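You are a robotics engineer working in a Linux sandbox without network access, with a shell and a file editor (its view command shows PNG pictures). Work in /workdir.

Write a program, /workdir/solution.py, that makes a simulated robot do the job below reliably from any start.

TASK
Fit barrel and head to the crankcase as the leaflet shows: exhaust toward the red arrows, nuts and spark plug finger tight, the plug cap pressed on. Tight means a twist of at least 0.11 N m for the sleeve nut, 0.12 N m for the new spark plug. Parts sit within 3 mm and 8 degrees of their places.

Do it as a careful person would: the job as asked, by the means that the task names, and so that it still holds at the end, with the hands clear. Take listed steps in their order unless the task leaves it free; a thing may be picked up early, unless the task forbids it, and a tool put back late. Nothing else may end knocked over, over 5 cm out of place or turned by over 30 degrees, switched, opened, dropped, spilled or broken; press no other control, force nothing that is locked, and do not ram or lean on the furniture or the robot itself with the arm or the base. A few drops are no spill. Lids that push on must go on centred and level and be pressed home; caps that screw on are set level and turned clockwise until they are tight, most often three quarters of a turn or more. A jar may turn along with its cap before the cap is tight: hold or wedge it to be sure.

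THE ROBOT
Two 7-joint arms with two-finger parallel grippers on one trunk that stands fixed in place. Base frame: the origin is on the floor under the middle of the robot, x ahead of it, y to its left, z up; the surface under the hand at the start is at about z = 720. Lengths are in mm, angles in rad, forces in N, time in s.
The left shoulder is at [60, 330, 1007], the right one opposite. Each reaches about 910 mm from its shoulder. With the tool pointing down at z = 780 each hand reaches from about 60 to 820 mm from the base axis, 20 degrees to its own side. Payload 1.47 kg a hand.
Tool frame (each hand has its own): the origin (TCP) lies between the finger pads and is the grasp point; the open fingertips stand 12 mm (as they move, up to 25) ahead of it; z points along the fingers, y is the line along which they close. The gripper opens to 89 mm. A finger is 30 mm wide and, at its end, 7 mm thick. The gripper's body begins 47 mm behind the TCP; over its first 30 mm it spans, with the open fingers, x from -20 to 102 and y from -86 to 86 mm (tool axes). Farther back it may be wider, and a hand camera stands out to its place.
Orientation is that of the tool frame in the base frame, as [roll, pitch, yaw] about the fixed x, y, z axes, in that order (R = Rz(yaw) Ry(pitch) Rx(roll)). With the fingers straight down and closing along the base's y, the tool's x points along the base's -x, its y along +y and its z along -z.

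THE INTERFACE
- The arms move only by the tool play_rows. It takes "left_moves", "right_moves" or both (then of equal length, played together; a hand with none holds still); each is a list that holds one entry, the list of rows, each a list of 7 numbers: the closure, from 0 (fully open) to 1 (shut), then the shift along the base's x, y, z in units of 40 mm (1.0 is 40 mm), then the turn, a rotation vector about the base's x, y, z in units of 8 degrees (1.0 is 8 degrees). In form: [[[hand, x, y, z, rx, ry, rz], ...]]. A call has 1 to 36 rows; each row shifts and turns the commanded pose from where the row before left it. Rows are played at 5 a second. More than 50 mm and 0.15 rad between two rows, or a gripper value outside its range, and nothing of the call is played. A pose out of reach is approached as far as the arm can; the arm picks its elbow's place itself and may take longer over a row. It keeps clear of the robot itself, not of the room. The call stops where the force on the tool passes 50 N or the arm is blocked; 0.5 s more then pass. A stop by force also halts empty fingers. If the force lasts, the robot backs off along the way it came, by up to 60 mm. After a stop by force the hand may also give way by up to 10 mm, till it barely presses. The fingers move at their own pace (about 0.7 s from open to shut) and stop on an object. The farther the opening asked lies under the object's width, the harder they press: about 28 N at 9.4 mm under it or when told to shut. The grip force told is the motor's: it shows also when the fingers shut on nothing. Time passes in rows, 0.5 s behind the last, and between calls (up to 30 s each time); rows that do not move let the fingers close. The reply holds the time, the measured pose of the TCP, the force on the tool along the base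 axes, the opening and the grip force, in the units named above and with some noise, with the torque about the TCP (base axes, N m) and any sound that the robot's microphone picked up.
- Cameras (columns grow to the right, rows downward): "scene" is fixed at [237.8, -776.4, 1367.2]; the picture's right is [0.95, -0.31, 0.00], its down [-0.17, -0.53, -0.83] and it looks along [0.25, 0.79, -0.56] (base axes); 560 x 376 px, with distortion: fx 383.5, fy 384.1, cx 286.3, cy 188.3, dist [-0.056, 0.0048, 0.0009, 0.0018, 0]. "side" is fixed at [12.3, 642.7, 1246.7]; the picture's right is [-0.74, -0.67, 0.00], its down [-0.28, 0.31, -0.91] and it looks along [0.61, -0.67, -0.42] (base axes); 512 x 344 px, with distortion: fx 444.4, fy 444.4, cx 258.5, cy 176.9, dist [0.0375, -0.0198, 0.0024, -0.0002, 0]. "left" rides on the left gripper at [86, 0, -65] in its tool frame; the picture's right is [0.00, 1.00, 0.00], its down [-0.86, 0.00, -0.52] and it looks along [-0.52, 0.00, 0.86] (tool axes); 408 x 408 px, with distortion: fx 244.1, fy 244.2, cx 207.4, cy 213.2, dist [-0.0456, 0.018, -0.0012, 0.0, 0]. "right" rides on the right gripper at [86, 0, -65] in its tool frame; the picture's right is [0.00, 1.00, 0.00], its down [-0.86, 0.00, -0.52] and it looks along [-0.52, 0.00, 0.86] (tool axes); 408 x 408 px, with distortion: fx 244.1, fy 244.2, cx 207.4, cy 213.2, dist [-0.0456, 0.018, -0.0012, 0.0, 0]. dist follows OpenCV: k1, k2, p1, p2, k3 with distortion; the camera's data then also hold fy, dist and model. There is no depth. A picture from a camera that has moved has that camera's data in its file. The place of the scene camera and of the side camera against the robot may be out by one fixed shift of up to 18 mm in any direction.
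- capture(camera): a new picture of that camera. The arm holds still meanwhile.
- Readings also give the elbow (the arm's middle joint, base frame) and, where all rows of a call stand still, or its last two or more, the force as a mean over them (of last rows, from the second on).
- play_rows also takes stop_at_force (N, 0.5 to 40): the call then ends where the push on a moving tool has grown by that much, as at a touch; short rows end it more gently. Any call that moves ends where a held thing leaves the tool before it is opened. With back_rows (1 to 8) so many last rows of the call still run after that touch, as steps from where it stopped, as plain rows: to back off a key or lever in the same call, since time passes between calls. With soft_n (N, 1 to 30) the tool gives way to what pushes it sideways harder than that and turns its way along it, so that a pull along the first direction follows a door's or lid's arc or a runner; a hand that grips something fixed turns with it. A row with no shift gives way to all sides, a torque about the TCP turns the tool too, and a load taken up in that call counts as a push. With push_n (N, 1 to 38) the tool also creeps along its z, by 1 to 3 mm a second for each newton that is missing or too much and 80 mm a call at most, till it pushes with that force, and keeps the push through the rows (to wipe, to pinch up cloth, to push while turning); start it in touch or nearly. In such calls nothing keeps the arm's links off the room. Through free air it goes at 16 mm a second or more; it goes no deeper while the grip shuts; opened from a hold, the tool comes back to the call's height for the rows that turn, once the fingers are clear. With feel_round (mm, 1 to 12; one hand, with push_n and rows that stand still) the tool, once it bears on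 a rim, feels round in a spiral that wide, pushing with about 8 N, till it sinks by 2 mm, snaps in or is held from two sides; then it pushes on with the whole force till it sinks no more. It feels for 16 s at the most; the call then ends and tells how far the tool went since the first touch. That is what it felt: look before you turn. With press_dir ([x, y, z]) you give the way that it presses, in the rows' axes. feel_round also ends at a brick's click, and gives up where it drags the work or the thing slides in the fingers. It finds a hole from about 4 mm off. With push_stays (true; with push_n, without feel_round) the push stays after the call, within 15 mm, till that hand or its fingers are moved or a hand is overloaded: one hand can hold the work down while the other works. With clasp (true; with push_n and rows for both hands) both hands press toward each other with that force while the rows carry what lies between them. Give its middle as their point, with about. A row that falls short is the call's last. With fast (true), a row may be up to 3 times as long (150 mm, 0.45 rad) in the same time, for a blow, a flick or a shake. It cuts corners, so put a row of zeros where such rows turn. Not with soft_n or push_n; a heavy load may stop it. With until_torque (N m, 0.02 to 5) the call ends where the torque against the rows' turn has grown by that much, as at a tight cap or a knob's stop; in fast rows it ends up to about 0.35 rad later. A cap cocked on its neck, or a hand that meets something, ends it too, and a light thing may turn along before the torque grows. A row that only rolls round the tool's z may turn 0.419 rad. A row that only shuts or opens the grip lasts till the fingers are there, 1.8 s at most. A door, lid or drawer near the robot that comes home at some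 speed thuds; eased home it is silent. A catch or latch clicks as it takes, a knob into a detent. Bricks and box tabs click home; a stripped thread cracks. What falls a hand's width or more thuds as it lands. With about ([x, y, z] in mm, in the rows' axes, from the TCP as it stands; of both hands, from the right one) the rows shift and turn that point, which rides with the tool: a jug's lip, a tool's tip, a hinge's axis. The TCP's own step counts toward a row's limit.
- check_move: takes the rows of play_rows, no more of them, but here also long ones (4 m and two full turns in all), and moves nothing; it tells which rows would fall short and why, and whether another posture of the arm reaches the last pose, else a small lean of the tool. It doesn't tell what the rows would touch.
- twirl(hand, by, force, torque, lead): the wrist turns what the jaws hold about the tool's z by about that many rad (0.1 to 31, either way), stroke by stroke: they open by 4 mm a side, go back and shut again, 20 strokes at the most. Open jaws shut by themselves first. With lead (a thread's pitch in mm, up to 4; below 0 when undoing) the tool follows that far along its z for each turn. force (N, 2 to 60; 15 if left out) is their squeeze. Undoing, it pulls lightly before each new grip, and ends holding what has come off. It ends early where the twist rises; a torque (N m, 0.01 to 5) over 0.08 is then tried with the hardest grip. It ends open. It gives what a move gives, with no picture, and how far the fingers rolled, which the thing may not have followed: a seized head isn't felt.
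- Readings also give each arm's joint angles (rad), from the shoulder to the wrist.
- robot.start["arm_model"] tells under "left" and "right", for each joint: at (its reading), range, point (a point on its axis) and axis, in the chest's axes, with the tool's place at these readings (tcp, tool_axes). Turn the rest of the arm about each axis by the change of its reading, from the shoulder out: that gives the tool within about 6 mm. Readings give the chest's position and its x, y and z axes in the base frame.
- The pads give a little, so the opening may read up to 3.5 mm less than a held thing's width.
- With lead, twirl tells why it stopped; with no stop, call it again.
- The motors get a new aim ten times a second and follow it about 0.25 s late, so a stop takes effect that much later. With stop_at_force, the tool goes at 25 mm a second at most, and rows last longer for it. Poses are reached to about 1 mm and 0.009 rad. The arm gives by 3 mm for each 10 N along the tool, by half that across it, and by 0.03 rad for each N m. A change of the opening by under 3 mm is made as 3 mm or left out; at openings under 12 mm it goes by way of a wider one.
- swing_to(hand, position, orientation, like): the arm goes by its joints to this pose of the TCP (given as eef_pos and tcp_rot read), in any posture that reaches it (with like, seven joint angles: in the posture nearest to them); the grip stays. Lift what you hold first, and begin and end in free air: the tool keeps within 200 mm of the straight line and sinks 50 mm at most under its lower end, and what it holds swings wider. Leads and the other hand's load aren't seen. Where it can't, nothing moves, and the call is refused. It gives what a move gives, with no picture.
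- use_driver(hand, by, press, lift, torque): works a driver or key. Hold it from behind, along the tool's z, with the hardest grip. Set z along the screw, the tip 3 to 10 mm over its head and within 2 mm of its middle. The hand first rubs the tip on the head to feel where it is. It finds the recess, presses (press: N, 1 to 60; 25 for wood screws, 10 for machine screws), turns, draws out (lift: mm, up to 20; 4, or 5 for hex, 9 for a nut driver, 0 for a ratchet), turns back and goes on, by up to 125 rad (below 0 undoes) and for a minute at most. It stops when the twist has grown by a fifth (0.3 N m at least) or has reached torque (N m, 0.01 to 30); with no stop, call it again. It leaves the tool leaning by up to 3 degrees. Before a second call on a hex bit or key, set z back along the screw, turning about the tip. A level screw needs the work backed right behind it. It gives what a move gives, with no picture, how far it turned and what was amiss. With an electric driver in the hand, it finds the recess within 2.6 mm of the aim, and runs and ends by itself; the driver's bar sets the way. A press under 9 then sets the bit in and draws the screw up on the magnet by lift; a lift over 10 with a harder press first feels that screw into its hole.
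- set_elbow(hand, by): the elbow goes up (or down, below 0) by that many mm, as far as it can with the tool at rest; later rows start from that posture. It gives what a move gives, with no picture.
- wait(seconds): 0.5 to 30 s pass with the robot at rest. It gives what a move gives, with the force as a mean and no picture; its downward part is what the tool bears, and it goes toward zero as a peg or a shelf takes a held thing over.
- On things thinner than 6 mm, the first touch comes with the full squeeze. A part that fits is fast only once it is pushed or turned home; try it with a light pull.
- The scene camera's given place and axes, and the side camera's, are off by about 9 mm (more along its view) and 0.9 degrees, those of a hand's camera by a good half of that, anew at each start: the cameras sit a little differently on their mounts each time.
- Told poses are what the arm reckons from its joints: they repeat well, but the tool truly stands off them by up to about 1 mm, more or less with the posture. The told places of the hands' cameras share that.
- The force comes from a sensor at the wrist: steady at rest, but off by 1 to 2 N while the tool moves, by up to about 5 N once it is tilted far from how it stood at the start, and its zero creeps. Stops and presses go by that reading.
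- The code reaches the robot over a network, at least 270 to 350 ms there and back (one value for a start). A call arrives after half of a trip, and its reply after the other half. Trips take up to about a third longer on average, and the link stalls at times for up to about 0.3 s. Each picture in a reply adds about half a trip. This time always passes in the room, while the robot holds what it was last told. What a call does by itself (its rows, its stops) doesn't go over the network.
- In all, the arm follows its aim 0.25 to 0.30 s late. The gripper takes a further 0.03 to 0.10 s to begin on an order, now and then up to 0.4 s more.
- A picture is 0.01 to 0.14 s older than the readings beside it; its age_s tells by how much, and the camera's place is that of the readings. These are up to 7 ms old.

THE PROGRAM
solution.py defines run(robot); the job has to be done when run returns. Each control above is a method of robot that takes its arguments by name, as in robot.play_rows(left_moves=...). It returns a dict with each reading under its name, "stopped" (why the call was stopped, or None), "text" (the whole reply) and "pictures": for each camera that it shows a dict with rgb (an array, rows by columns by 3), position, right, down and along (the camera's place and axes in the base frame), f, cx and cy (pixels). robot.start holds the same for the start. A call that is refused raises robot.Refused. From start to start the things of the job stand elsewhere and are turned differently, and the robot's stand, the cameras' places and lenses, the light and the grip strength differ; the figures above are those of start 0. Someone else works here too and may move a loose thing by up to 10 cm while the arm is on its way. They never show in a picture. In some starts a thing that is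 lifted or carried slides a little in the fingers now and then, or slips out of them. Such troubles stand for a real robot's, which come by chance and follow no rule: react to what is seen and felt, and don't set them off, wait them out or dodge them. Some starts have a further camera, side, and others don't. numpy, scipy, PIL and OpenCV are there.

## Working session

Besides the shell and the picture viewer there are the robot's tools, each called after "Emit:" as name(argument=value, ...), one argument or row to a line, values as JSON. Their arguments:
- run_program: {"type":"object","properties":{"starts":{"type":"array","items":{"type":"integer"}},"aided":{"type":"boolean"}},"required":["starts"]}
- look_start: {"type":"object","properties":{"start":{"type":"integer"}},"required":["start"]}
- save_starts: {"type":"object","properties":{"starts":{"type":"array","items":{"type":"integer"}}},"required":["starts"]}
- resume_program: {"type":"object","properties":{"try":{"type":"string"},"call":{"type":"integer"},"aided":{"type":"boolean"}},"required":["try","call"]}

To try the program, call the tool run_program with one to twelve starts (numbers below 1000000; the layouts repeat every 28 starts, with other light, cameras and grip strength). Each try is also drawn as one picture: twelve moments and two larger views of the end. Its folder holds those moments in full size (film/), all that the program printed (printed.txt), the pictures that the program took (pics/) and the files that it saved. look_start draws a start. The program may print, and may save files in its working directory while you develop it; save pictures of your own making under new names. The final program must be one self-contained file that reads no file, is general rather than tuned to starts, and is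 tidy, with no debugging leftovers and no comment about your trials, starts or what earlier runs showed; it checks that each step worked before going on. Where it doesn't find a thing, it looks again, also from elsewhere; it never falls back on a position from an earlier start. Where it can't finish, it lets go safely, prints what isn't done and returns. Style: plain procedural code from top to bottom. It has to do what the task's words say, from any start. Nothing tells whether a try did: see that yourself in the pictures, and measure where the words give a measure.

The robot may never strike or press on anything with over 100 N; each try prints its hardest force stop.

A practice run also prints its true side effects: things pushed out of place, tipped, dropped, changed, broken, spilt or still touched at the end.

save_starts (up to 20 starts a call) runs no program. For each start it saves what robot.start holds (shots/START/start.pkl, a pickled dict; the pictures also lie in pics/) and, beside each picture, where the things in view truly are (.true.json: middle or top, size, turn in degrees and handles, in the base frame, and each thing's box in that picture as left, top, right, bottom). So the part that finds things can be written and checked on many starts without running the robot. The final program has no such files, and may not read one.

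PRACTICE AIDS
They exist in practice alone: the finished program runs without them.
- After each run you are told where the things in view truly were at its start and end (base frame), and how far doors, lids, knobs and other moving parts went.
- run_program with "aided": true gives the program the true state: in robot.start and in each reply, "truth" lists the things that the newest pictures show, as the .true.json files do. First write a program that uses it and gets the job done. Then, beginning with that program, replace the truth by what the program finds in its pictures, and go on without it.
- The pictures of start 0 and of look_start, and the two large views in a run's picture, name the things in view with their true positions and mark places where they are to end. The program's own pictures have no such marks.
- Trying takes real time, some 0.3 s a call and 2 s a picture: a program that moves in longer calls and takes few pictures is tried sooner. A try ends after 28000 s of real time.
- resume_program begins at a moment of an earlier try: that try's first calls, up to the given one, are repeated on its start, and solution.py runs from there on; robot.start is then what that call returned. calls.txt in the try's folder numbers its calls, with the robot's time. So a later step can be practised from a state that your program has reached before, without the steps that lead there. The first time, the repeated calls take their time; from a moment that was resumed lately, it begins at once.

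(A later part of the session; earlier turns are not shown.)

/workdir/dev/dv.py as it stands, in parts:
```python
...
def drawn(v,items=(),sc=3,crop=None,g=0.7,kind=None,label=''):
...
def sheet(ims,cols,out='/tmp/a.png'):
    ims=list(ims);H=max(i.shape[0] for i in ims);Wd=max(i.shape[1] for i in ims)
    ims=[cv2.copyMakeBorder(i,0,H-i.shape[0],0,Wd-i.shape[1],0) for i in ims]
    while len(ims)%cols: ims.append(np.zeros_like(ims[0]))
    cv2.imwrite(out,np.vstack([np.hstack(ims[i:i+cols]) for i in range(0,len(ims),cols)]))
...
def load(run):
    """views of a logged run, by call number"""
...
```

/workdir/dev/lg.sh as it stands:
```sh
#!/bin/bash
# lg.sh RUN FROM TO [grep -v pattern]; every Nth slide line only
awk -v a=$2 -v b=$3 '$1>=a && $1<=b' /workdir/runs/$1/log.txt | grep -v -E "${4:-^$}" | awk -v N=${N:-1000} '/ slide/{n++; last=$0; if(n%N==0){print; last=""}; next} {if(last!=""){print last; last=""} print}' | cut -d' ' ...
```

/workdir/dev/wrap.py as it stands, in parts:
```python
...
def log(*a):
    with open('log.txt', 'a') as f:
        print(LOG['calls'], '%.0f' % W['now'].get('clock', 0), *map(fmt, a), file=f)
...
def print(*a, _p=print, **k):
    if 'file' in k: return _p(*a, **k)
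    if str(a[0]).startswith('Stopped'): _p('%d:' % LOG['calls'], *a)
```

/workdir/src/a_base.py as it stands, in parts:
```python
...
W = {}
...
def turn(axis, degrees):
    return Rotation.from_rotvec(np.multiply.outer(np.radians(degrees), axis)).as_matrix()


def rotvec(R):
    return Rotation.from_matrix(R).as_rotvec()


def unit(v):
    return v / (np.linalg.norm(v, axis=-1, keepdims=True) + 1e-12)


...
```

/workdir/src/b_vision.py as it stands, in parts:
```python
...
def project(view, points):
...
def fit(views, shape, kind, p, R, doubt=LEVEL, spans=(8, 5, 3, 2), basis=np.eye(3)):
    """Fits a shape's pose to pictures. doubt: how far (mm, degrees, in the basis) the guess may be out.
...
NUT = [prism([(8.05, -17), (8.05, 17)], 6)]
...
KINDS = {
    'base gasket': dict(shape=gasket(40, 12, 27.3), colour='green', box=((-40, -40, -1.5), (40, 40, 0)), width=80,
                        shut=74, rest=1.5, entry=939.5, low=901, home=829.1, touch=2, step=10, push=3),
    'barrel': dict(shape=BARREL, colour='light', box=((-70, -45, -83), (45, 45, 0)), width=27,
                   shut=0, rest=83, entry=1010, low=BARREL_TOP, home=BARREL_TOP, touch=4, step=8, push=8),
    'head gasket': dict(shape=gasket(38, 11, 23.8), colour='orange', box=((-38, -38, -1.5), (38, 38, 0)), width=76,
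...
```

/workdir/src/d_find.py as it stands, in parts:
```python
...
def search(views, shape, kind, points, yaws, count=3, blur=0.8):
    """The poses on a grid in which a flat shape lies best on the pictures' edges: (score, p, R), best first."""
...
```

```bash
cd /workdir; W=170 dev/lg.sh 048_start1704 395 490; echo ......; W=170 dev/lg.sh 048_start1704 636 720 | head -120
```

```text
395 r [501.3 -425.6 1149.5] [0.1 -0.3 -0.1] 0.03 w30.0/0 travel<take 
396 r [537.3 -12.9 1111.4] [0 -0.1 0] 0.06 w30.0/0 travel<take 
397 r [459.4 192.1 801.3] [0.4 -0.3 -0.1] 0.05 w30.0/0 travel<take 
398 r [458.6 193.4 785.2] [0.5 -0.4 0] 0.05 w30.0/0 travel<take 
399 look r take 
399 fit brass 1 [471.2 182.8 739] by [-0.9 1.1 0] [0 0 -0.8] 0.82 take
400 r [457.9 193.4 779.9] [0.3 -0.1 -0.1] 0.06 w30.0/0 settle<take 
401 r [458.4 193.9 778.9] [0.5 0.2 0.4] 0.01 w30.0/0 settle<take 
402 r [458.3 194.2 778.7] [0.4 -0.1 -0.2] 0.04 w30.0/0 settle<take 
404 r [457.8 193.9 761.2] [0.2 -0.3 0.1] 0.09 w30.0/0 slide<take 
405 r [457.8 194 761.3] [0.2 -0.3 0.1] 0.07 w16.1/28 jaws<take 
406 r [457.7 194.2 782.9] [0.3 -0.4 -0.3] 0.06 w16.1/28 take 
407 look r measure_load<measure_load<put_on 
407 load nut [470.9 182.9 760.7] tilt 90 by [-0.1 0.1 0] [0 0 0] 0.65 0.69
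408 r [458 194 791.4] [0.1 -0.4 -0.5] 0.07 w16.1/28 travel<put_on 
409 r [444.3 155.6 995.1] [0.5 -0.4 -0.2] 0.04 w16.1/28 travel<put_on 
410 r [486.7 85 1065.8] [0.2 -0.2 -0.3] 0.07 w16.1/28 travel<put_on 
411 r [558.2 21.3 993.9] [0.4 -0.2 -0.3] 0.04 w16.1/28 travel<put_on 
412 r [558.3 21.4 986.8] [0.3 -0.3 -0.5] 0.06 w16.1/28 travel<put_on 
413 look r measure_load<measure_load<feel_on 
413 load nut [566.5 7.1 969.7] tilt 15 by [-2.9 5 0.2] [12.7 7.3 -0.1] 0.41 0.72
413 fit light 1 [542.8 -26.5 902.8] by [0.7 -1.5 0] [0 0 0] 0.36 engine_offset
414 r [559.6 17.9 970.3] [0.5 -0.4 -0.2] 0.04 w16.1/28 settle<feel_on 
415 r [558.9 19.4 969.4] [0.5 -0.2 -0.3] 0.03 w16.1/28 settle<feel_on 
416 r [559.4 18.2 969.3] [0.3 -0.3 -0.4] 0.05 w16.1/28 settle<feel_on 
429 r [559.5 17.1 959.2] [1.3 -2.4 0.6] 0.02 w16.1/28 slide<put_on 
430 look r measure_load<measure_load<put_on 
430 load nut [574 -8.1 948.5] tilt 9 by [4.3 -7.6 1.7] [-7.6 -4.5 0] 0.30 0.60
431 r [559.3 18.1 959.3] [0.6 -0.6 0.2] 0.05 w25.2/0 jaws<let_go 
432 r [559.3 18.1 980.7] [0.3 -0.4 -0.1] 0.07 w25.2/0 let_go 
433 r [559.2 18.2 980.8] [0.4 -0.4 -0.1] 0.05 w22.1/0 jaws<screw_in 
434 r [559.4 17.4 1012.7] [0.5 -0.4 -0.1] 0.04 w22.1/0 travel<screw_in 
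435 r [530 -3.8 1061.8] [0 -0.3 0.8] 0.05 w22.1/0 travel<screw_in 
436 r [568.8 2.2 1013.7] [0.4 -0.4 -0.1] 0.01 w22.1/0 travel<screw_in 
437 r [570 1.4 997.6] [0.2 -0.5 -0.3] 0.02 w22.1/0 travel<screw_in 
438 r [568.4 2 992.5] [0.1 -0.3 -0.3] 0.02 w22.1/0 settle<screw_in 
439 r [569.3 1.6 992.3] [0 -0.5 0.1] 0.02 w22.1/0 settle<screw_in 
441 r [569.2 2.2 966.9] [0.2 -0.3 -0.3] 0.03 w22.1/0 slide<screw_in 
442 r [566.6 5.9 965.5] [-2 4.2 -1.4] 0.02 w13.9/28 arc<screw_in 
443 r [571.1 -0.8 969.8] [0.2 0 1.9] 0.04 w23.2/0 arc<screw_in 
444 r [569.1 1.7 966.6] [-0.2 -0.3 0.8] 0.03 w1.2/0 arc<screw_in 
444 TROUBLE the nut is not in the fingers screw_in
445 r [569.2 1.8 966.6] [-0.1 -0.4 -0.3] 0.03 w1.2/0 get_clear<recover 
446 r [569.3 1.7 1014.3] [0.1 -0.4 -0.5] 0.01 w1.2/0 travel<look_at 
447 r [494.5 16.7 1082.3] [0.1 -0.3 -0.3] 0.04 w1.2/0 travel<look_at 
448 r [439.8 229.8 959.3] [0.2 -0.5 -0.7] 0.06 w1.2/0 travel<look_at 
449 r [439.4 230.3 959.7] [-0.1 -0.4 -0.6] 0.04 w88.8/0 jaws<look_at 
450 look r look_at<survey<recover 
451 r [630.7 46.3 974] [0.1 0 -0.3] 0.02 w88.8/0 travel<look_at 
452 look r look_at<survey<recover 
453 r [641.2 -109.2 974.2] [0.2 -0.6 -0.1] 0.02 w88.8/0 travel<look_at 
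454 look r look_at<survey<recover 
455 r [497.9 -327.4 973.8] [0 -0.2 -0.3] 0.03 w88.8/0 travel<look_at 
456 look r look_at<survey<recover 
457 r [411.6 -84.9 973.9] [0 -0.5 -0.4] 0.01 w88.8/0 travel<look_at 
458 look r look_at<survey<recover 
459 r [417.6 233.5 974.6] [0.1 -0.2 -0.5] 0.01 w88.8/0 travel<look_at 
460 look r look_at<survey<recover 
461 r [382.8 54.9 974.4] [0.1 -0.3 -0.3] 0.03 w88.8/0 travel<look_at 
462 look r look_at<survey<recover 
463 r [609.8 -341.7 974] [-0.2 -0.5 -0.3] 0.04 w88.8/0 travel<look_at 
464 look r look_at<survey<recover 
465 r [367 -336.9 993.5] [0.4 -0.5 -0.3] 0.02 w88.8/0 travel<look_at 
466 look r look_at<survey<recover 
467 r [602.1 -115.7 1025.9] [0 -0.1 -0.2] 0.02 w88.8/0 travel<look_at 
468 r [581.7 279 953.3] [0.2 -0.7 -0.1] 0.08 w88.8/0 travel<look_at 
469 look r look_at<survey<recover 
470 r [553.6 204.2 1058.6] [0.1 -0.5 -0.2] 0.06 w88.8/0 travel<look_at 
471 r [508.2 -157.3 973.3] [0.4 -0.5 -0.3] 0.03 w88.8/0 travel<look_at 
472 look r look_at<survey<recover 
473 r [497.9 89.5 975] [0.4 -0.3 -0.2] 0.03 w88.8/0 travel<look_at 
474 look r look_at<survey<recover 
475 r [497.2 91.5 974.9] [0.3 -0.3 -0.3] 0.02 w23.6/0 jaws<screw_in 
476 r [529.9 94.5 1063] [0.2 -0.3 0] 0.02 w23.6/0 travel<screw_in 
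477 r [569 2.1 1014.4] [0.2 -0.3 -0.4] 0.02 w23.6/0 travel<screw_in 
478 r [569.2 1.6 997.3] [0 -0.3 0.1] 0.02 w23.6/0 travel<screw_in 
479 r [569.4 2.1 991.9] [0 -0.2 -0.3] 0.01 w23.6/0 settle<screw_in 
480 r [569.3 1.9 991.7] [0.1 -0.1 -0.3] 0.01 w23.6/0 settle<screw_in 
481 r [569.4 2.3 992.2] [0 -0.3 -0.3] 0.02 w23.6/0 settle<screw_in 
483 r [569.1 2.4 967.2] [0 -0.1 0.3] 0.01 w23.6/0 slide<screw_in 
484 r [568.7 2 966.8] [0.2 -0.1 -0.2] 0.01 w1.2/0 arc<screw_in 
484 TROUBLE the nut is not in the fingers screw_in
485 r [568.7 1.9 966.8] [0.1 -0.1 -0.2] 0.01 w1.2/0 get_clear<recover 
486 r [569.1 1.3 1014.4] [0.1 -0.1 -0.2] 0.02 w1.2/0 travel<park 
487 r [510.8 -405.1 1073.4] [0.3 -0.4 -0.3] 0.00 w1.2/0 travel<park 
488 r [249.6 -560.9 1096.6] [0.2 -0.1 -0.3] 0.01 w1.2/0 travel<park 
489 l [471.8 252.7 975.6] [0.3 -0.1 0] 0.00 w88.8/0 travel<look_at 
490 look l look_at<survey<recover 
......
636 r [450.7 58.6 1119.1] [0 -0.1 -0.2] 0.02 w23.2/0 travel<screw_in 
637 r [569 2.8 1013.9] [-0.1 -0.2 -0.1] 0.01 w23.2/0 travel<screw_in 
638 r [569.3 1.5 997.2] [-0.2 0.1 0.1] 0.03 w23.2/0 travel<screw_in 
639 r [569.8 1.5 992.3] [-0.1 -0.2 0] 0.03 w23.2/0 settle<screw_in 
640 r [568.5 2 992.5] [-0.1 -0.2 0.1] 0.02 w23.2/0 settle<screw_in 
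642 r [568.9 2 967.7] [-0.1 -0.1 0] 0.01 w23.2/0 slide<screw_in 
643 r [568.6 1.7 966.8] [-0.2 -0.1 0] 0.02 w2.4/0 arc<screw_in 
643 HEARD thud
643 TROUBLE the nut is not in the fingers screw_in
644 r [568.6 1.8 966.8] [-0.1 -0.1 0] 0.01 w2.4/0 get_clear<recover 
645 r [568.9 2 1014.2] [-0.2 0.2 -0.1] 0.02 w2.4/0 travel<park 
646 r [511.7 -403.8 1074.6] [-0.1 -0.1 0.1] 0.01 w2.4/0 travel<park 
647 r [250.3 -560.5 1097.2] [-0.3 0 0.2] 0.02 w2.4/0 travel<park 
648 l [469.2 229.4 974.6] [0.2 -0.1 -0.3] -0.01 w88.8/0 travel<look_at 
649 look l look_at<survey<recover 
650 l [650.7 -1.7 953.2] [0.8 -0.8 -0.2] 0.12 w88.8/0 travel<look_at 
651 look l look_at<survey<recover 
652 l [650.6 -3 969.8] [0.9 -0.7 0.1] 0.11 w88.8/0 travel<look_at 
653 l [527.5 -9.8 1147.6] [0.7 -0.5 -0.2] 0.06 w88.8/0 travel<look_at 
654 l [616.5 -73.7 974] [0.6 -0.5 -0.2] -0.02 w88.8/0 travel<look_at 
655 look l look_at<survey<recover 
656 l [482.7 -207.6 959.4] [0.2 -0.3 -0.1] -0.01 w88.8/0 travel<look_at 
657 look l look_at<survey<recover 
658 l [417.2 -15.6 974.6] [0.3 -0.4 0.1] 0.00 w88.8/0 travel<look_at 
659 look l look_at<survey<recover 
660 l [404.9 310.8 994.2] [0.1 -0.2 0.1] -0.02 w88.8/0 travel<look_at 
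661 look l look_at<survey<recover 
662 l [404 122 993.7] [0 0.1 -0.1] -0.01 w88.8/0 travel<look_at 
663 look l look_at<survey<recover 
664 l [250.9 561.3 1096.7] [0.1 -0.3 -0.6] -0.02 w88.8/0 travel<park 
665 r [582.8 -374.7 973.6] [-0.2 -0.2 0] 0.01 w2.4/0 travel<look_at 
666 r [582.4 -374.8 973.6] [-0.2 -0.1 -0.1] 0.01 w88.8/0 jaws<look_at 
667 look r look_at<survey<recover 
668 r [539.1 -88.4 968.7] [-0.3 -0.2 -0.2] -0.04 w88.8/0 travel<look_at 
669 look r look_at<shows_in_place<recover 
669 fit brass 1 [569 2 939.7] by [-0.1 0 4.3] [0 0 7] 0.26 shows_in_place
669 fit brass 1 [569.1 2 939.9] by [-0.1 0 4.5] [0 0 -5.3] 0.24 shows_in_place
669 fit brass 1 [569.1 2 939.6] by [-0.1 0 4.2] [0 0 -0.3] 0.11 shows_in_place
669 fit brass 1 [569.1 2 940.3] by [-0.1 0 -2.1] [0 0 6.5] 0.21 shows_in_place
669 fit brass 1 [569.1 2 940] by [-0.1 0 -2.4] [0 0 -4] 0.23 shows_in_place
669 fit brass 1 [569 2 939.9] by [-0.1 0 -2.5] [0 0 -4.6] 0.14 shows_in_place
670 r [624.4 -92.7 952.4] [0.1 0.3 -0.7] 0.00 w88.8/0 travel<look_at 
671 look r look_at<shows_in_place<recover 
671 fit brass 1 [569.1 2 939.4] by [0 0 4] [0 0 -4.5] 0.11 shows_in_place
671 fit brass 1 [569.1 1.9 939.4] by [-0.1 0 4] [0 0 4.1] 0.14 shows_in_place
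671 fit brass 1 [569.1 1.9 939.6] by [-0.1 -0.1 4.2] [0 0 -8.1] 0.12 shows_in_place
671 fit brass 1 [569.1 2 942.8] by [0 0 0.4] [0 0 -7.4] 0.11 shows_in_place
671 fit brass 1 [569.1 1.9 939.5] by [-0.1 0 -2.9] [0 0 6.5] 0.14 shows_in_place
671 fit brass 1 [569.2 2 942] by [0 0 -0.4] [0 0 -3] 0.14 shows_in_place
672 r [250.6 -560.7 1097.3] [-0.2 0.1 0] 0.01 w88.8/0 travel<park 
673 l [457.4 385.3 1075.7] [0.4 -0.1 -0.1] 0.02 w88.8/0 travel<look_at 
674 l [415.8 -31.4 1072.5] [1.1 -0.9 0] 0.14 w88.8/0 travel<look_at 
675 l [462.9 -26.3 960.9] [1.1 -1.2 0] 0.17 w88.8/0 travel<look_at 
676 l [464.2 -26.4 954.8] [1.1 -1.2 0] 0.17 w88.8/0 travel<look_at 
677 look l look_at<shows_in_place<recover 
677 fit brass 1 [569.2 2 940.6] by [0 0 5.2] [0 0 -0.6] 0.11 shows_in_place
677 fit brass 1 [569.2 2 940.7] by [0 0.1 5.3] [0 0 12.2] 0.16 shows_in_place
677 fit brass 1 [569.1 2.1 940.6] by [0 0.1 5.2] [0 0 -3.4] 0.16 shows_in_place
677 fit brass 1 [569.1 2 940.8] by [0 0 -1.6] [0 0 -11.8] 0.11 shows_in_place
677 fit brass 1 [569.1 2 940.6] by [0 0.1 -1.8] [0 0 12.1] 0.18 shows_in_place
677 fit brass 1 [569.1 2.1 940.7] by [0 0.1 -1.7] [0 0 -4.9] 0.16 shows_in_place
678 l [463.7 -26.3 961.9] [1.2 -1 -0.2] 0.15 w88.8/0 travel<look_at 
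679 l [338.3 -40.6 1072.1] [1 -1 0] 0.12 w88.8/0 travel<look_at 
680 l [437.4 -124.6 792.5] [0.1 0 -0.2] -0.02 w88.8/0 travel<look_at 
681 look l look_at<examine_rod 
682 l [382.2 -98.3 1012.8] [0 0.2 -0.3] -0.01 w88.8/0 travel<park 
683 l [414.2 50.6 1063.2] [0.1 0 -0.3] -0.02 w88.8/0 travel<park 
684 l [249.8 561.1 1097] [0.1 0.1 -0.1] -0.02 w88.8/0 travel<park 
685 r [443.2 -137.4 792.7] [-0.1 0.3 0] 0.03 w88.8/0 travel<look_at 
686 look r look_at<examine_rod 
686 fit brass 2 [438.8 -129.8 740.3] by [0.4 0 1.3] [2.3 -0.3 0.7] 0.89 fit_rod
686 fit brass 2 [438.8 -129.8 740.3] by [0.7 0.1 4.3] [-14.8 -18.1 0.2] 0.89 fit_rod
686 fit brass 2 [438.8 -129.8 740.2] by [0.7 0 4.2] [18.9 17.5 1.3] 0.89 fit_rod
686 fit brass 2 [441.4 -134.2 749] by [1.9 -4.5 0] [11.7 0.3 -9.3] 0.30 fit_rod
686 fit brass 2 [439.1 -130.3 739] by [0.3 -0.5 0] [0 0 0.5] 0.68 fit_rod
687 r [443.4 -137.6 792.7] [0 0 0] 0.03 w30.0/0 jaws<take 
688 r [443.2 -137.9 800.4] [-0.1 0 -0.2] 0.02 w30.0/0 travel<take 
689 r [350.2 -146 901.1] [-0.2 0.1 0.3] 0.05 w30.0/0 travel<take 
690 r [425.6 -117.7 800.3] [-0.1 -0.2 0] 0.08 w30.0/0 travel<take 
691 r [425.9 -117.9 784.7] [0.2 0.1 0] 0.04 w30.0/0 travel<take 
692 look r take 
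692 fit brass 1 [438.7 -129.3 739] by [-0.5 1 0] [0 0 -0.3] 0.94 take
693 r [426 -116.5 778.4] [0 -0.1 0.1] 0.07 w30.0/0 settle<take 
694 r [424.6 -117.1 778.4] [0.3 0 0.1] 0.05 w30.0/0 settle<take 
695 r [425.4 -115.7 778.3] [0.3 0 0] 0.04 w30.0/0 settle<take 
696 r [424.8 -117.2 778.3] [0.2 0.1 0] 0.05 w30.0/0 settle<take 
697 r [425.9 -116.7 778.5] [0.1 0 -0.1] 0.05 w30.0/0 settle<take 
699 r [425.1 -116.3 760] [0.1 -0.1 0.1] 0.07 w30.0/0 slide<take 
700 r [425.1 -116.3 760.1] [0.1 -0.1 0.2] 0.08 w16.1/28 jaws<take 
701 r [425.5 -117.1 784.5] [0 -0.2 -0.1] 0.08 w16.1/28 take 
702 look r measure_load<measure_load<put_on 
702 load nut [439 -130 763.4] tilt 90 by [-0.3 -0.1 0] [0.2 0.2 -0.1] 0.91 0.88
703 r [425.5 -116.9 792.6] [0 0 -0.3] 0.06 w16.1/28 travel<put_on 
704 r [458.8 -149.3 1163.4] [-0.1 0.1 -0.5] -0.02 w16.1/28 travel<put_on 
705 r [559.2 -16.4 995.2] [0.2 -0.2 -0.4] 0.02 w16.1/28 travel<put_on 
706 r [558.8 -16.5 988.4] [0 -0.1 -0.4] 0.01 w16.1/28 travel<put_on 
707 look r measure_load<measure_load<feel_on 
707 load nut [569 2 970] tilt 0 by [-0.1 0.1 0.4] [0.2 -0.1 0] 0.59 0.77
707 fit light 1 [542.2 -23.9 902.8] by [0 1.2 0] [0 0 0] 0.37 engine_offset
708 r [559 -15.4 975.7] [0 -0.3 -0.5] 0.01 w16.1/28 settle<feel_on 
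712 r [558.9 -15.3 974.8] [-0.3 -0.2 2.2] 0.01 w16.1/28 slide<feel_on 
713 r [559 -15.7 962.9] [-0.3 -0.7 1.6] 0.00 w16.1/28 feel_on<put_on  row 2 : it sank and bears again, or is held from two sides
714 r [559 -15.7 962.9] [0.2 0 0.1] 0.02 w16.1/28 slide<put_on 
715 look r measure_load<measure_load<put_on 
715 load nut [569.3 2.3 943.6] tilt 1 by [-0.1 0 -0.7] [0 0 0] 0.49 0.47
716 r [559 -15.7 962.9] [0 0 -0.1] 0.00 w25.2/0 jaws<let_go 
717 r [559 -15.8 984.8] [-0.1 -0.1 -0.2] -0.01 w25.2/0 let_go 
718 r [249.8 -561 1096.3] [0.3 0 -0.3] 0.02 w25.2/0 travel<park 
719 l [249.8 561.1 1097] [0.1 -0.1 -0.1] -0.02 w22.8/0 jaws<screw_in 
720 l [512.2 393.6 1090.3] [-0.1 -0.1 -0.4] -0.02 w22.8/0 travel<screw_in 
```

```bash
cd /workdir; grep -a "^4\(1[2-9]\|2[0-9]\|30\) " runs/048_start1704/log.txt | cut -c1-170; cat > /tmp/v1.py <<'E'
exec(open('/workdir/dev/dv.py').read())
V=load('048_start1704');ims=[]
for c in (407,413,430):
    v=V[c];p,R=v['tool'];h=v['held'];ims.append(drawn(v,[(NUT,p+R@h['p'],R@h['R'])],4,(75,),label=str(c)))
for c in (452,454,458,462,474,669):
    ims.append(drawn(V[c],[],1.47,label=str(c)))
sheet(ims,3)
E
python /tmp/v1.py
```

```text
412 656 . r [558.3 21.4 986.8] [0.3 -0.3 -0.5] 0.06 w16.1/28 travel<put_on 
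413 656 look r measure_load<measure_load<feel_on 
413 656 load nut [566.5 7.1 969.7] tilt 15 by [-2.9 5 0.2] [12.7 7.3 -0.1] 0.41 0.72
413 656 fit light 1 [542.8 -26.5 902.8] by [0.7 -1.5 0] [0 0 0] 0.36 engine_offset
414 658 . r [559.6 17.9 970.3] [0.5 -0.4 -0.2] 0.04 w16.1/28 settle<feel_on 
415 659 . r [558.9 19.4 969.4] [0.5 -0.2 -0.3] 0.03 w16.1/28 settle<feel_on 
416 660 . r [559.4 18.2 969.3] [0.3 -0.3 -0.4] 0.05 w16.1/28 settle<feel_on 
417 662 . r [559.4 18.3 969.3] [0.3 -0.2 -0.4] 0.05 w16.1/27 slide<feel_on 
418 663 . r [559.1 18.1 968.6] [0.3 -0.1 -0.3] 0.05 w16.1/28 slide<feel_on 
419 664 . r [559.5 18.3 967.5] [0.3 -0.2 -0.4] 0.05 w16.1/28 slide<feel_on 
420 666 . r [559.5 18.3 967.6] [0.3 -0.2 -0.4] 0.06 w16.1/28 slide<feel_on 
421 667 . r [559.3 18.4 966.4] [0.4 -0.1 -0.4] 0.05 w16.1/28 slide<feel_on 
422 669 . r [559.2 18.5 965.2] [0.5 -0.2 -0.4] 0.04 w16.1/28 slide<feel_on 
423 670 . r [559.3 18.3 964.1] [0.5 -0.2 -0.2] 0.03 w16.1/28 slide<feel_on 
424 672 . r [559.3 18.3 964.2] [0.5 -0.2 -0.1] 0.04 w16.1/28 slide<feel_on 
425 673 . r [559.4 18.2 963.5] [0.7 -0.5 -0.1] 0.05 w16.1/28 slide<feel_on 
426 674 . r [559.4 18.2 963.5] [0.7 -0.7 -0.3] 0.03 w16.1/28 slide<put_on 
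427 676 . r [559.7 17.8 961.3] [0.9 -0.7 0.1] 0.07 w16.1/28 slide<put_on 
428 677 . r [560 17.7 960.7] [1.3 -2.2 0.8] 0.06 w16.1/28 slide<put_on 
429 679 . r [559.5 17.1 959.2] [1.3 -2.4 0.6] 0.02 w16.1/28 slide<put_on 
430 679 look r measure_load<measure_load<put_on 
430 679 load nut [574 -8.1 948.5] tilt 9 by [4.3 -7.6 1.7] [-7.6 -4.5 0] 0.30 0.60
```

View /tmp/a.png

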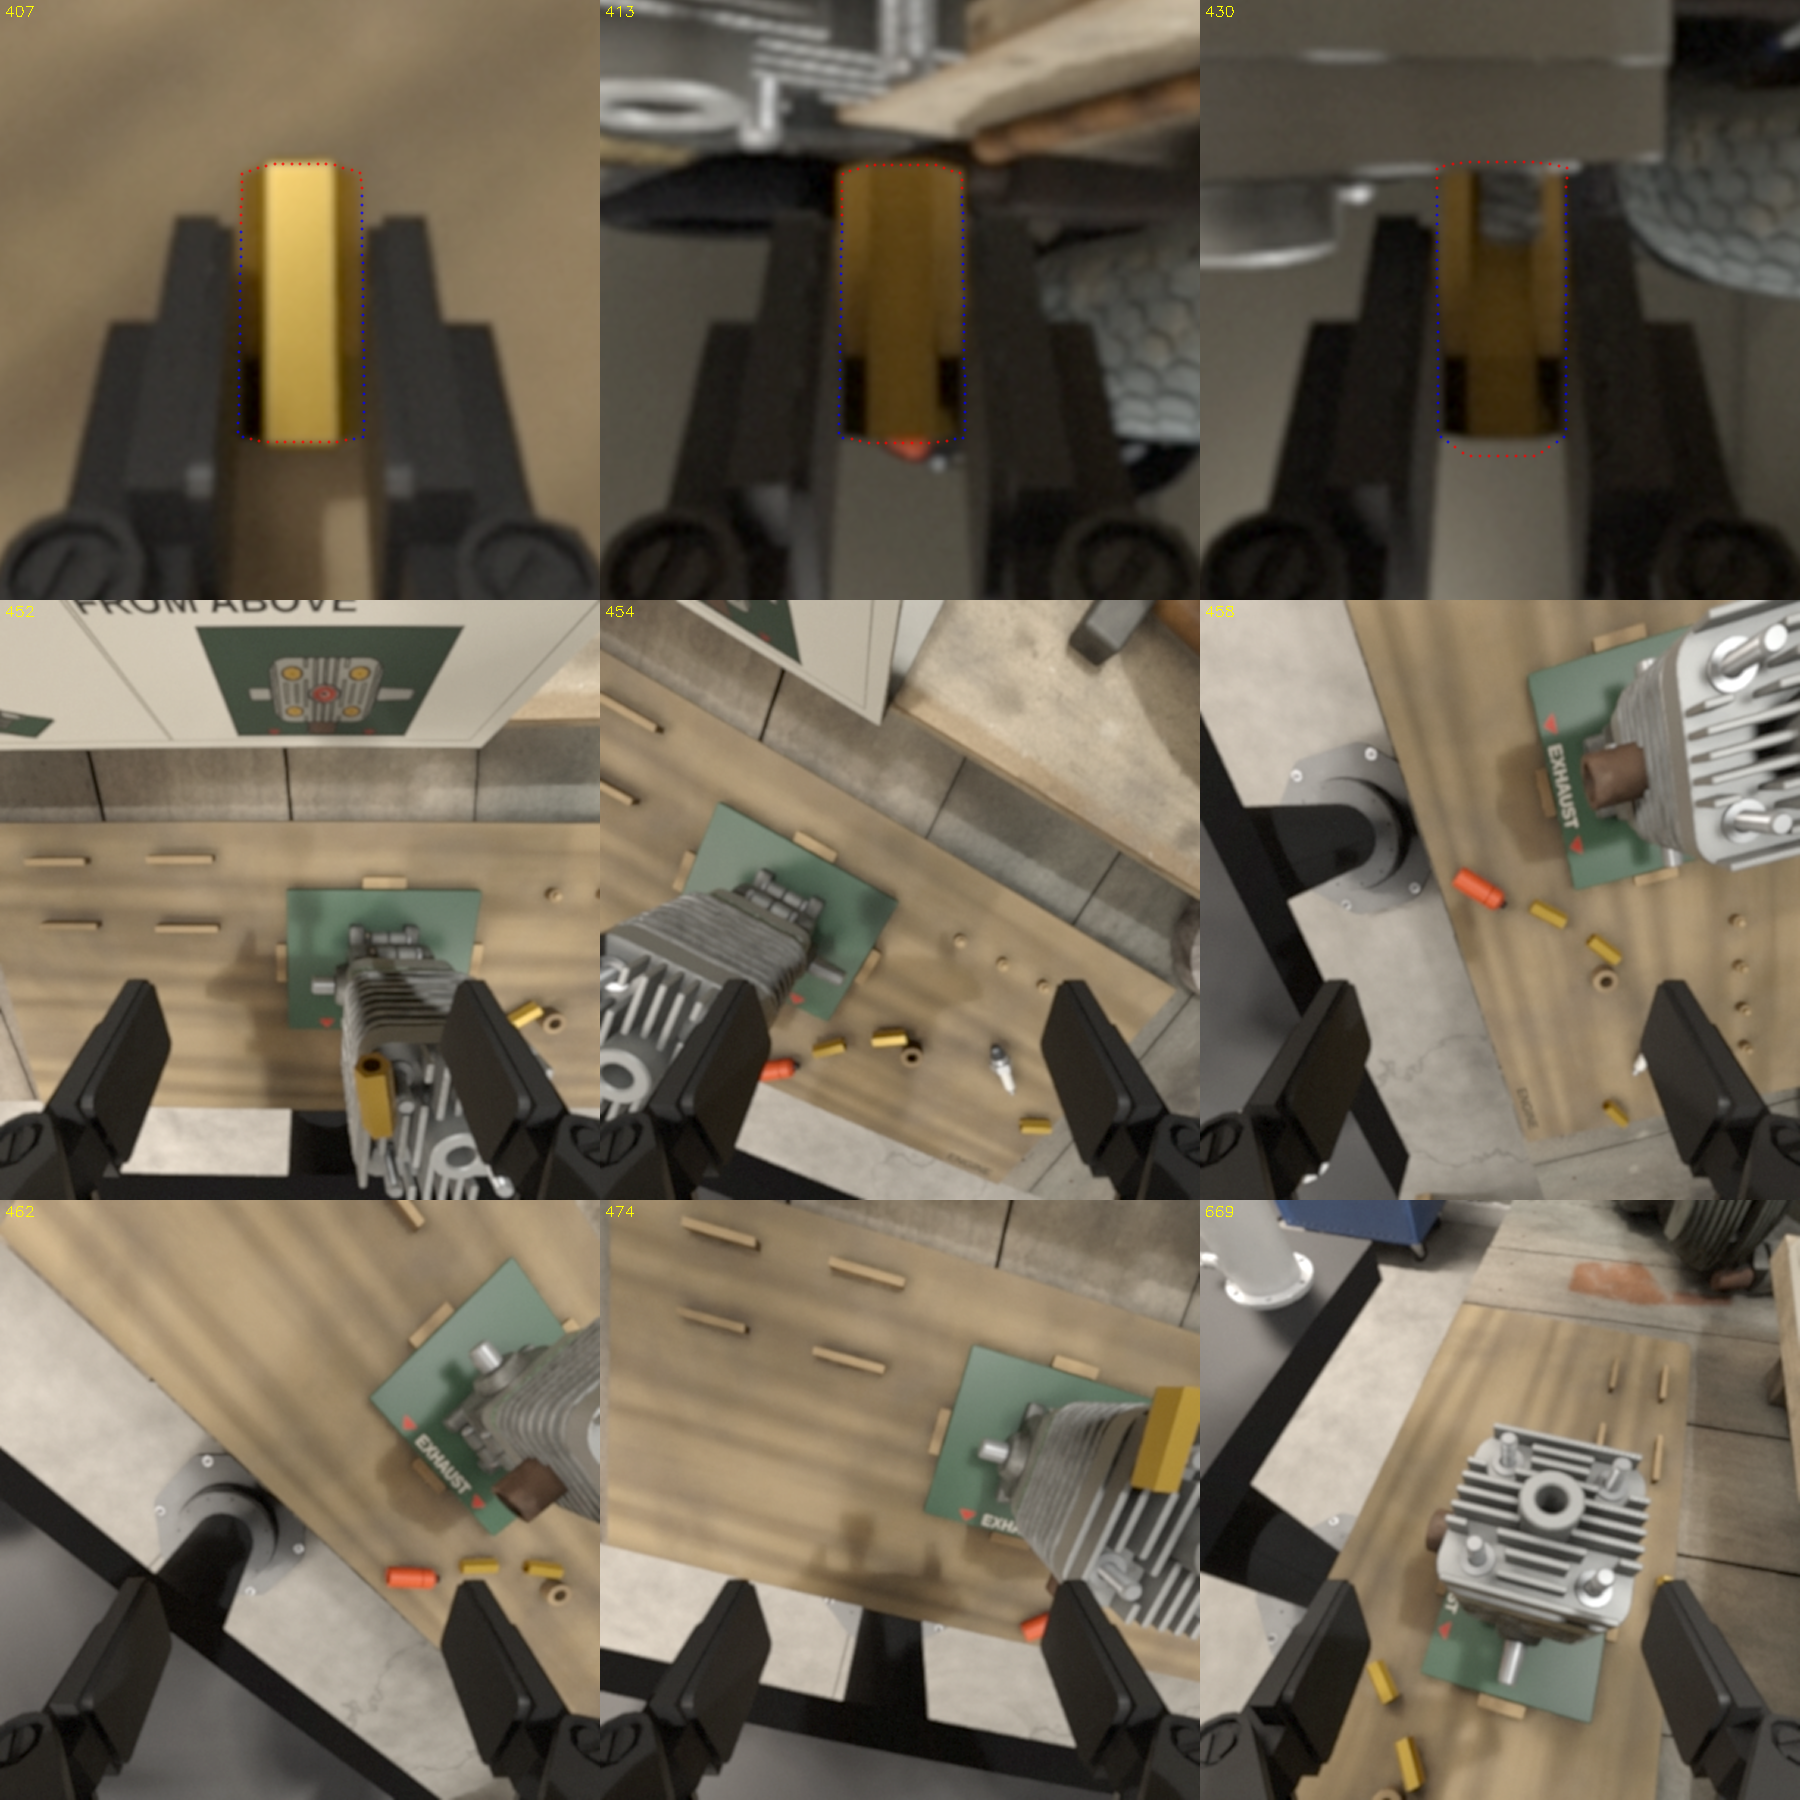

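```bash
cd /workdir; cat dev/slides.py; cat > /tmp/s1.py <<'E'
import re,glob,numpy as np
n=0
for f in sorted(glob.glob('/workdir/runs/0[34]*_start*/log.txt')):
    L=open(f,errors='ignore').read().split('\n')
    for i,l in enumerate(L):
        m=re.search(r'^(\d+) \d+ load (nut|plug|cap) \[(.*?)\] tilt (\d+) by \[(.*?)\] \[(.*?)\] (\S+) (\S+)(.*)',l)
        if m:
            n+=1;by=np.array(m[5].split(),float);ro=np.array(m[6].split(),float)
            if np.linalg.norm(by)>2.2 or np.linalg.norm(ro)>4: print(f.split('/')[-2],m[1],m[2],'%.1f mm %.0f deg'%(np.linalg.norm(by),np.linalg.norm(ro)),m[7],m[8],L[i-1].split('<')[-1],m[9])
print(n)
E
python /tmp/s1.py
```

```text
import sys,glob,re
name=sys.argv[1]
for f in sorted(sum([glob.glob('runs/%s_*/log.txt'%r) for r in sys.argv[2:]],[])):
    L=open(f).read().split('\n'); out=[]; seq=[]
    for l in L:
        m=re.search(r'\. [lr] \[\S+ \S+ (\S+)\] \[(\S+) (\S+) (\S+)\].*(slide<put_on|feel_on<put_on)(.*)',l)
        if m: seq.append(('%s%.0f:%.0f'%('R' if 'feel' in m[5] else '',float(m[1]),float(m[4])))+('F' if 'FORCE' in m[6] else ''))
        m=re.search(r'load (.*?) \[\S+ \S+ (\S+)\] tilt (\d+)',l)
        if m and seq:
            if m[1]==name: out.append(' '.join([s for s in seq[:-4] if s[0]=='R']+seq[-4:])+' =%s/%s'%(m[2],m[3]))
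            seq=[]
        if 'DONE' in l: seq=[]
    if out: print(f.split('/')[1], ' | '.join(out))
031_start88 972 nut 4.7 mm 7 deg 0.37 0.76 feel_on   TRUE [-0.7 1 -0.9] 2
031_start94 384 nut 1.0 mm 13 deg 0.47 0.83 put_on   TRUE [0.8 0.7 1.2] 90
031_start94 862 plug 6.8 mm 0 deg 0.20 0.45 feel_on   TRUE [-4.9 -4.8 1.1] 1
031_start95 625 nut 1.2 mm 8 deg 0.41 0.73 feel_on   TRUE [-0.2 -0.1 -1.4] 2
031_start95 927 cap 1.4 mm 12 deg 0.46 0.83 feel_on   TRUE [0.3 0.1 -5.4] 179
031_start99 966 nut 2.7 mm 1 deg 0.47 0.85 put_on   TRUE [-1.7 2.5 -2] 1
035_start134 430 nut 4.4 mm 10 deg 0.19 0.71 put_on   TRUE [0 0 0.3] 90
040_start565 1100 cap 6.2 mm 7 deg 0.34 0.86 feel_on  
040_start568 624 nut 3.1 mm 1 deg 0.35 0.73 feel_on  
040_start568 635 nut 3.1 mm 1 deg 0.55 0.94 put_on  
040_start574 488 nut 6.7 mm 12 deg 0.25 0.56 put_on  
040_start577 506 nut 2.6 mm 2 deg 0.34 0.67 put_on  
040_start578 537 nut 0.6 mm 7 deg 0.49 0.91 put_on  
048_start1691 603 nut 7.2 mm 7 deg 0.26 0.56 put_on  
048_start1691 612 nut 9.4 mm 15 deg 0.16 0.74 put_on  
048_start1704 413 nut 5.8 mm 15 deg 0.41 0.72 feel_on  
048_start1704 430 nut 8.9 mm 9 deg 0.30 0.60 put_on  
1030
```

```bash
cd /workdir; cat > /tmp/s2.py <<'E'
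exec(open('/workdir/dev/dv.py').read())
import re
cases=[l.split()[:3] for l in os.popen('python /tmp/s1.py').read().split('\n') if '_start' in l]
def hull(v,shape,p,R): return cv2.convexHull(project(v,np.vstack(shape)@R.T+p).astype(np.float32))
def apart(a,b): return max(max(abs(cv2.pointPolygonTest(y,tuple(map(float,q[0])),True)) for q in x) for x,y in ((a,b),(b,a)))
ims=[];DATA=[]
for run,c,name in cases:
    c=int(c);V=load(run);v=V[c];W['wood']=dict(W['wood'])
    prev=[k for k in V if k<c and V[k]['held'] and V[k]['held']['kind']==name and c-k<60]
    held=dict(v['held']);kind=KINDS[name];tcp,Rt=v['tool'];p,R=tcp+Rt@held['p'],Rt@held['R']
    ray, pads = unit(p - v['place']), tcp + 18 * Rt[:, 2]
    across = unit(np.cross(Rt[:, 1], ray));basis = np.array([across, np.cross(ray, across), ray]).T
    best = fit([v], kind['shape'], kind['colour'], p, R, (1, 0.5, 0.25, 0.5, 1, 0.5), (5, 3, 2, 2), basis)
    slid = max((fit([v], kind['shape'], kind['colour'], pads + sw @ (p - pads) + far * Rt[:, 2], sw @ R,(5, 0.7, 3, 0.7, 7, 0.7), (9, 5, 3, 2, 2), basis) for far in (-4, 0, 4, 9) for sw in turn(Rt[:, 1], [0, -10, 10])), key=lambda e: e[2])
    d=apart(hull(v,kind['shape'],p,R),hull(v,kind['shape'],*slid[:2]))
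    print(run,c,name,'%.2f %.2f'%(best[2],slid[2]),'px %.1f'%d,'move',(slid[0]-p)@basis,'rot %.0f'%np.degrees(rotvec(slid[1]@R.T)@Rt[:,1]))
    u,w=project(v,p)
    a=drawn(V[prev[-1]],[],2,(70,u,w),label='before') if prev else np.zeros((280,280,3),np.uint8)
    b=drawn(v,[],2)
    for (pp,RR),col in (((p,R),(255,255,0)),(slid[:2],(0,0,255))):
        cv2.polylines(b,[np.round((hull(v,kind['shape'],pp,RR)+.5)*2-.5).astype(np.int32)],True,col,1)
    b=cv2.getRectSubPix(b,(280,280),(int(u*2),int(w*2)));cv2.putText(b,'%s %d %.1f'%(run[9:],c,d),(4,16),0,0.5,(0,255,255),1)
    ims+=[a,b]
sheet(ims,6)
E
python /tmp/s2.py
```

```text
031_start88 972 nut 0.37 0.76 px 1.8 move [ 0.13 -0.19  4.66] rot -7
031_start94 384 nut 0.47 0.83 px 2.8 move [-0.04  0.03  1.05] rot 13
031_start94 862 plug 0.20 0.45 px 9.7 move [ 2.2  -0.23  6.43] rot 0
031_start95 625 nut 0.41 0.73 px 1.8 move [0.74 0.11 0.88] rot -8
031_start95 927 cap 0.46 0.83 px 3.8 move [-1.26  0.11 -0.58] rot -12
031_start99 966 nut 0.47 0.85 px 1.6 move [-0.35  0.18  2.67] rot 1
035_start134 430 nut 0.19 0.71 px 9.6 move [-4.16  0.09  1.41] rot -10
040_start565 1100 cap 0.34 0.86 px 5.0 move [0.28 0.48 6.23] rot -7
040_start568 624 nut 0.35 0.73 px 1.8 move [ 0.47  0.06 -3.03] rot -1
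040_start568 635 nut 0.55 0.94 px 1.4 move [-0.18  0.17  3.07] rot 1
040_start574 488 nut 0.25 0.56 px 4.8 move [ 1.46  0.31 -6.55] rot 12
040_start577 506 nut 0.34 0.67 px 1.6 move [ 0.4  -0.17 -2.52] rot 2
040_start578 537 nut 0.49 0.91 px 1.4 move [ 0.   -0.19 -0.64] rot 7
048_start1691 603 nut 0.26 0.56 px 14.8 move [-6.45 -0.04 -3.31] rot -7
048_start1691 612 nut 0.16 0.74 px 16.0 move [6.89 0.31 6.38] rot 15
048_start1704 413 nut 0.41 0.72 px 3.4 move [ 0.02 -0.05 -5.76] rot 15
048_start1704 430 nut 0.30 0.60 px 3.9 move [ 0.26 -0.07  8.92] rot -9
```

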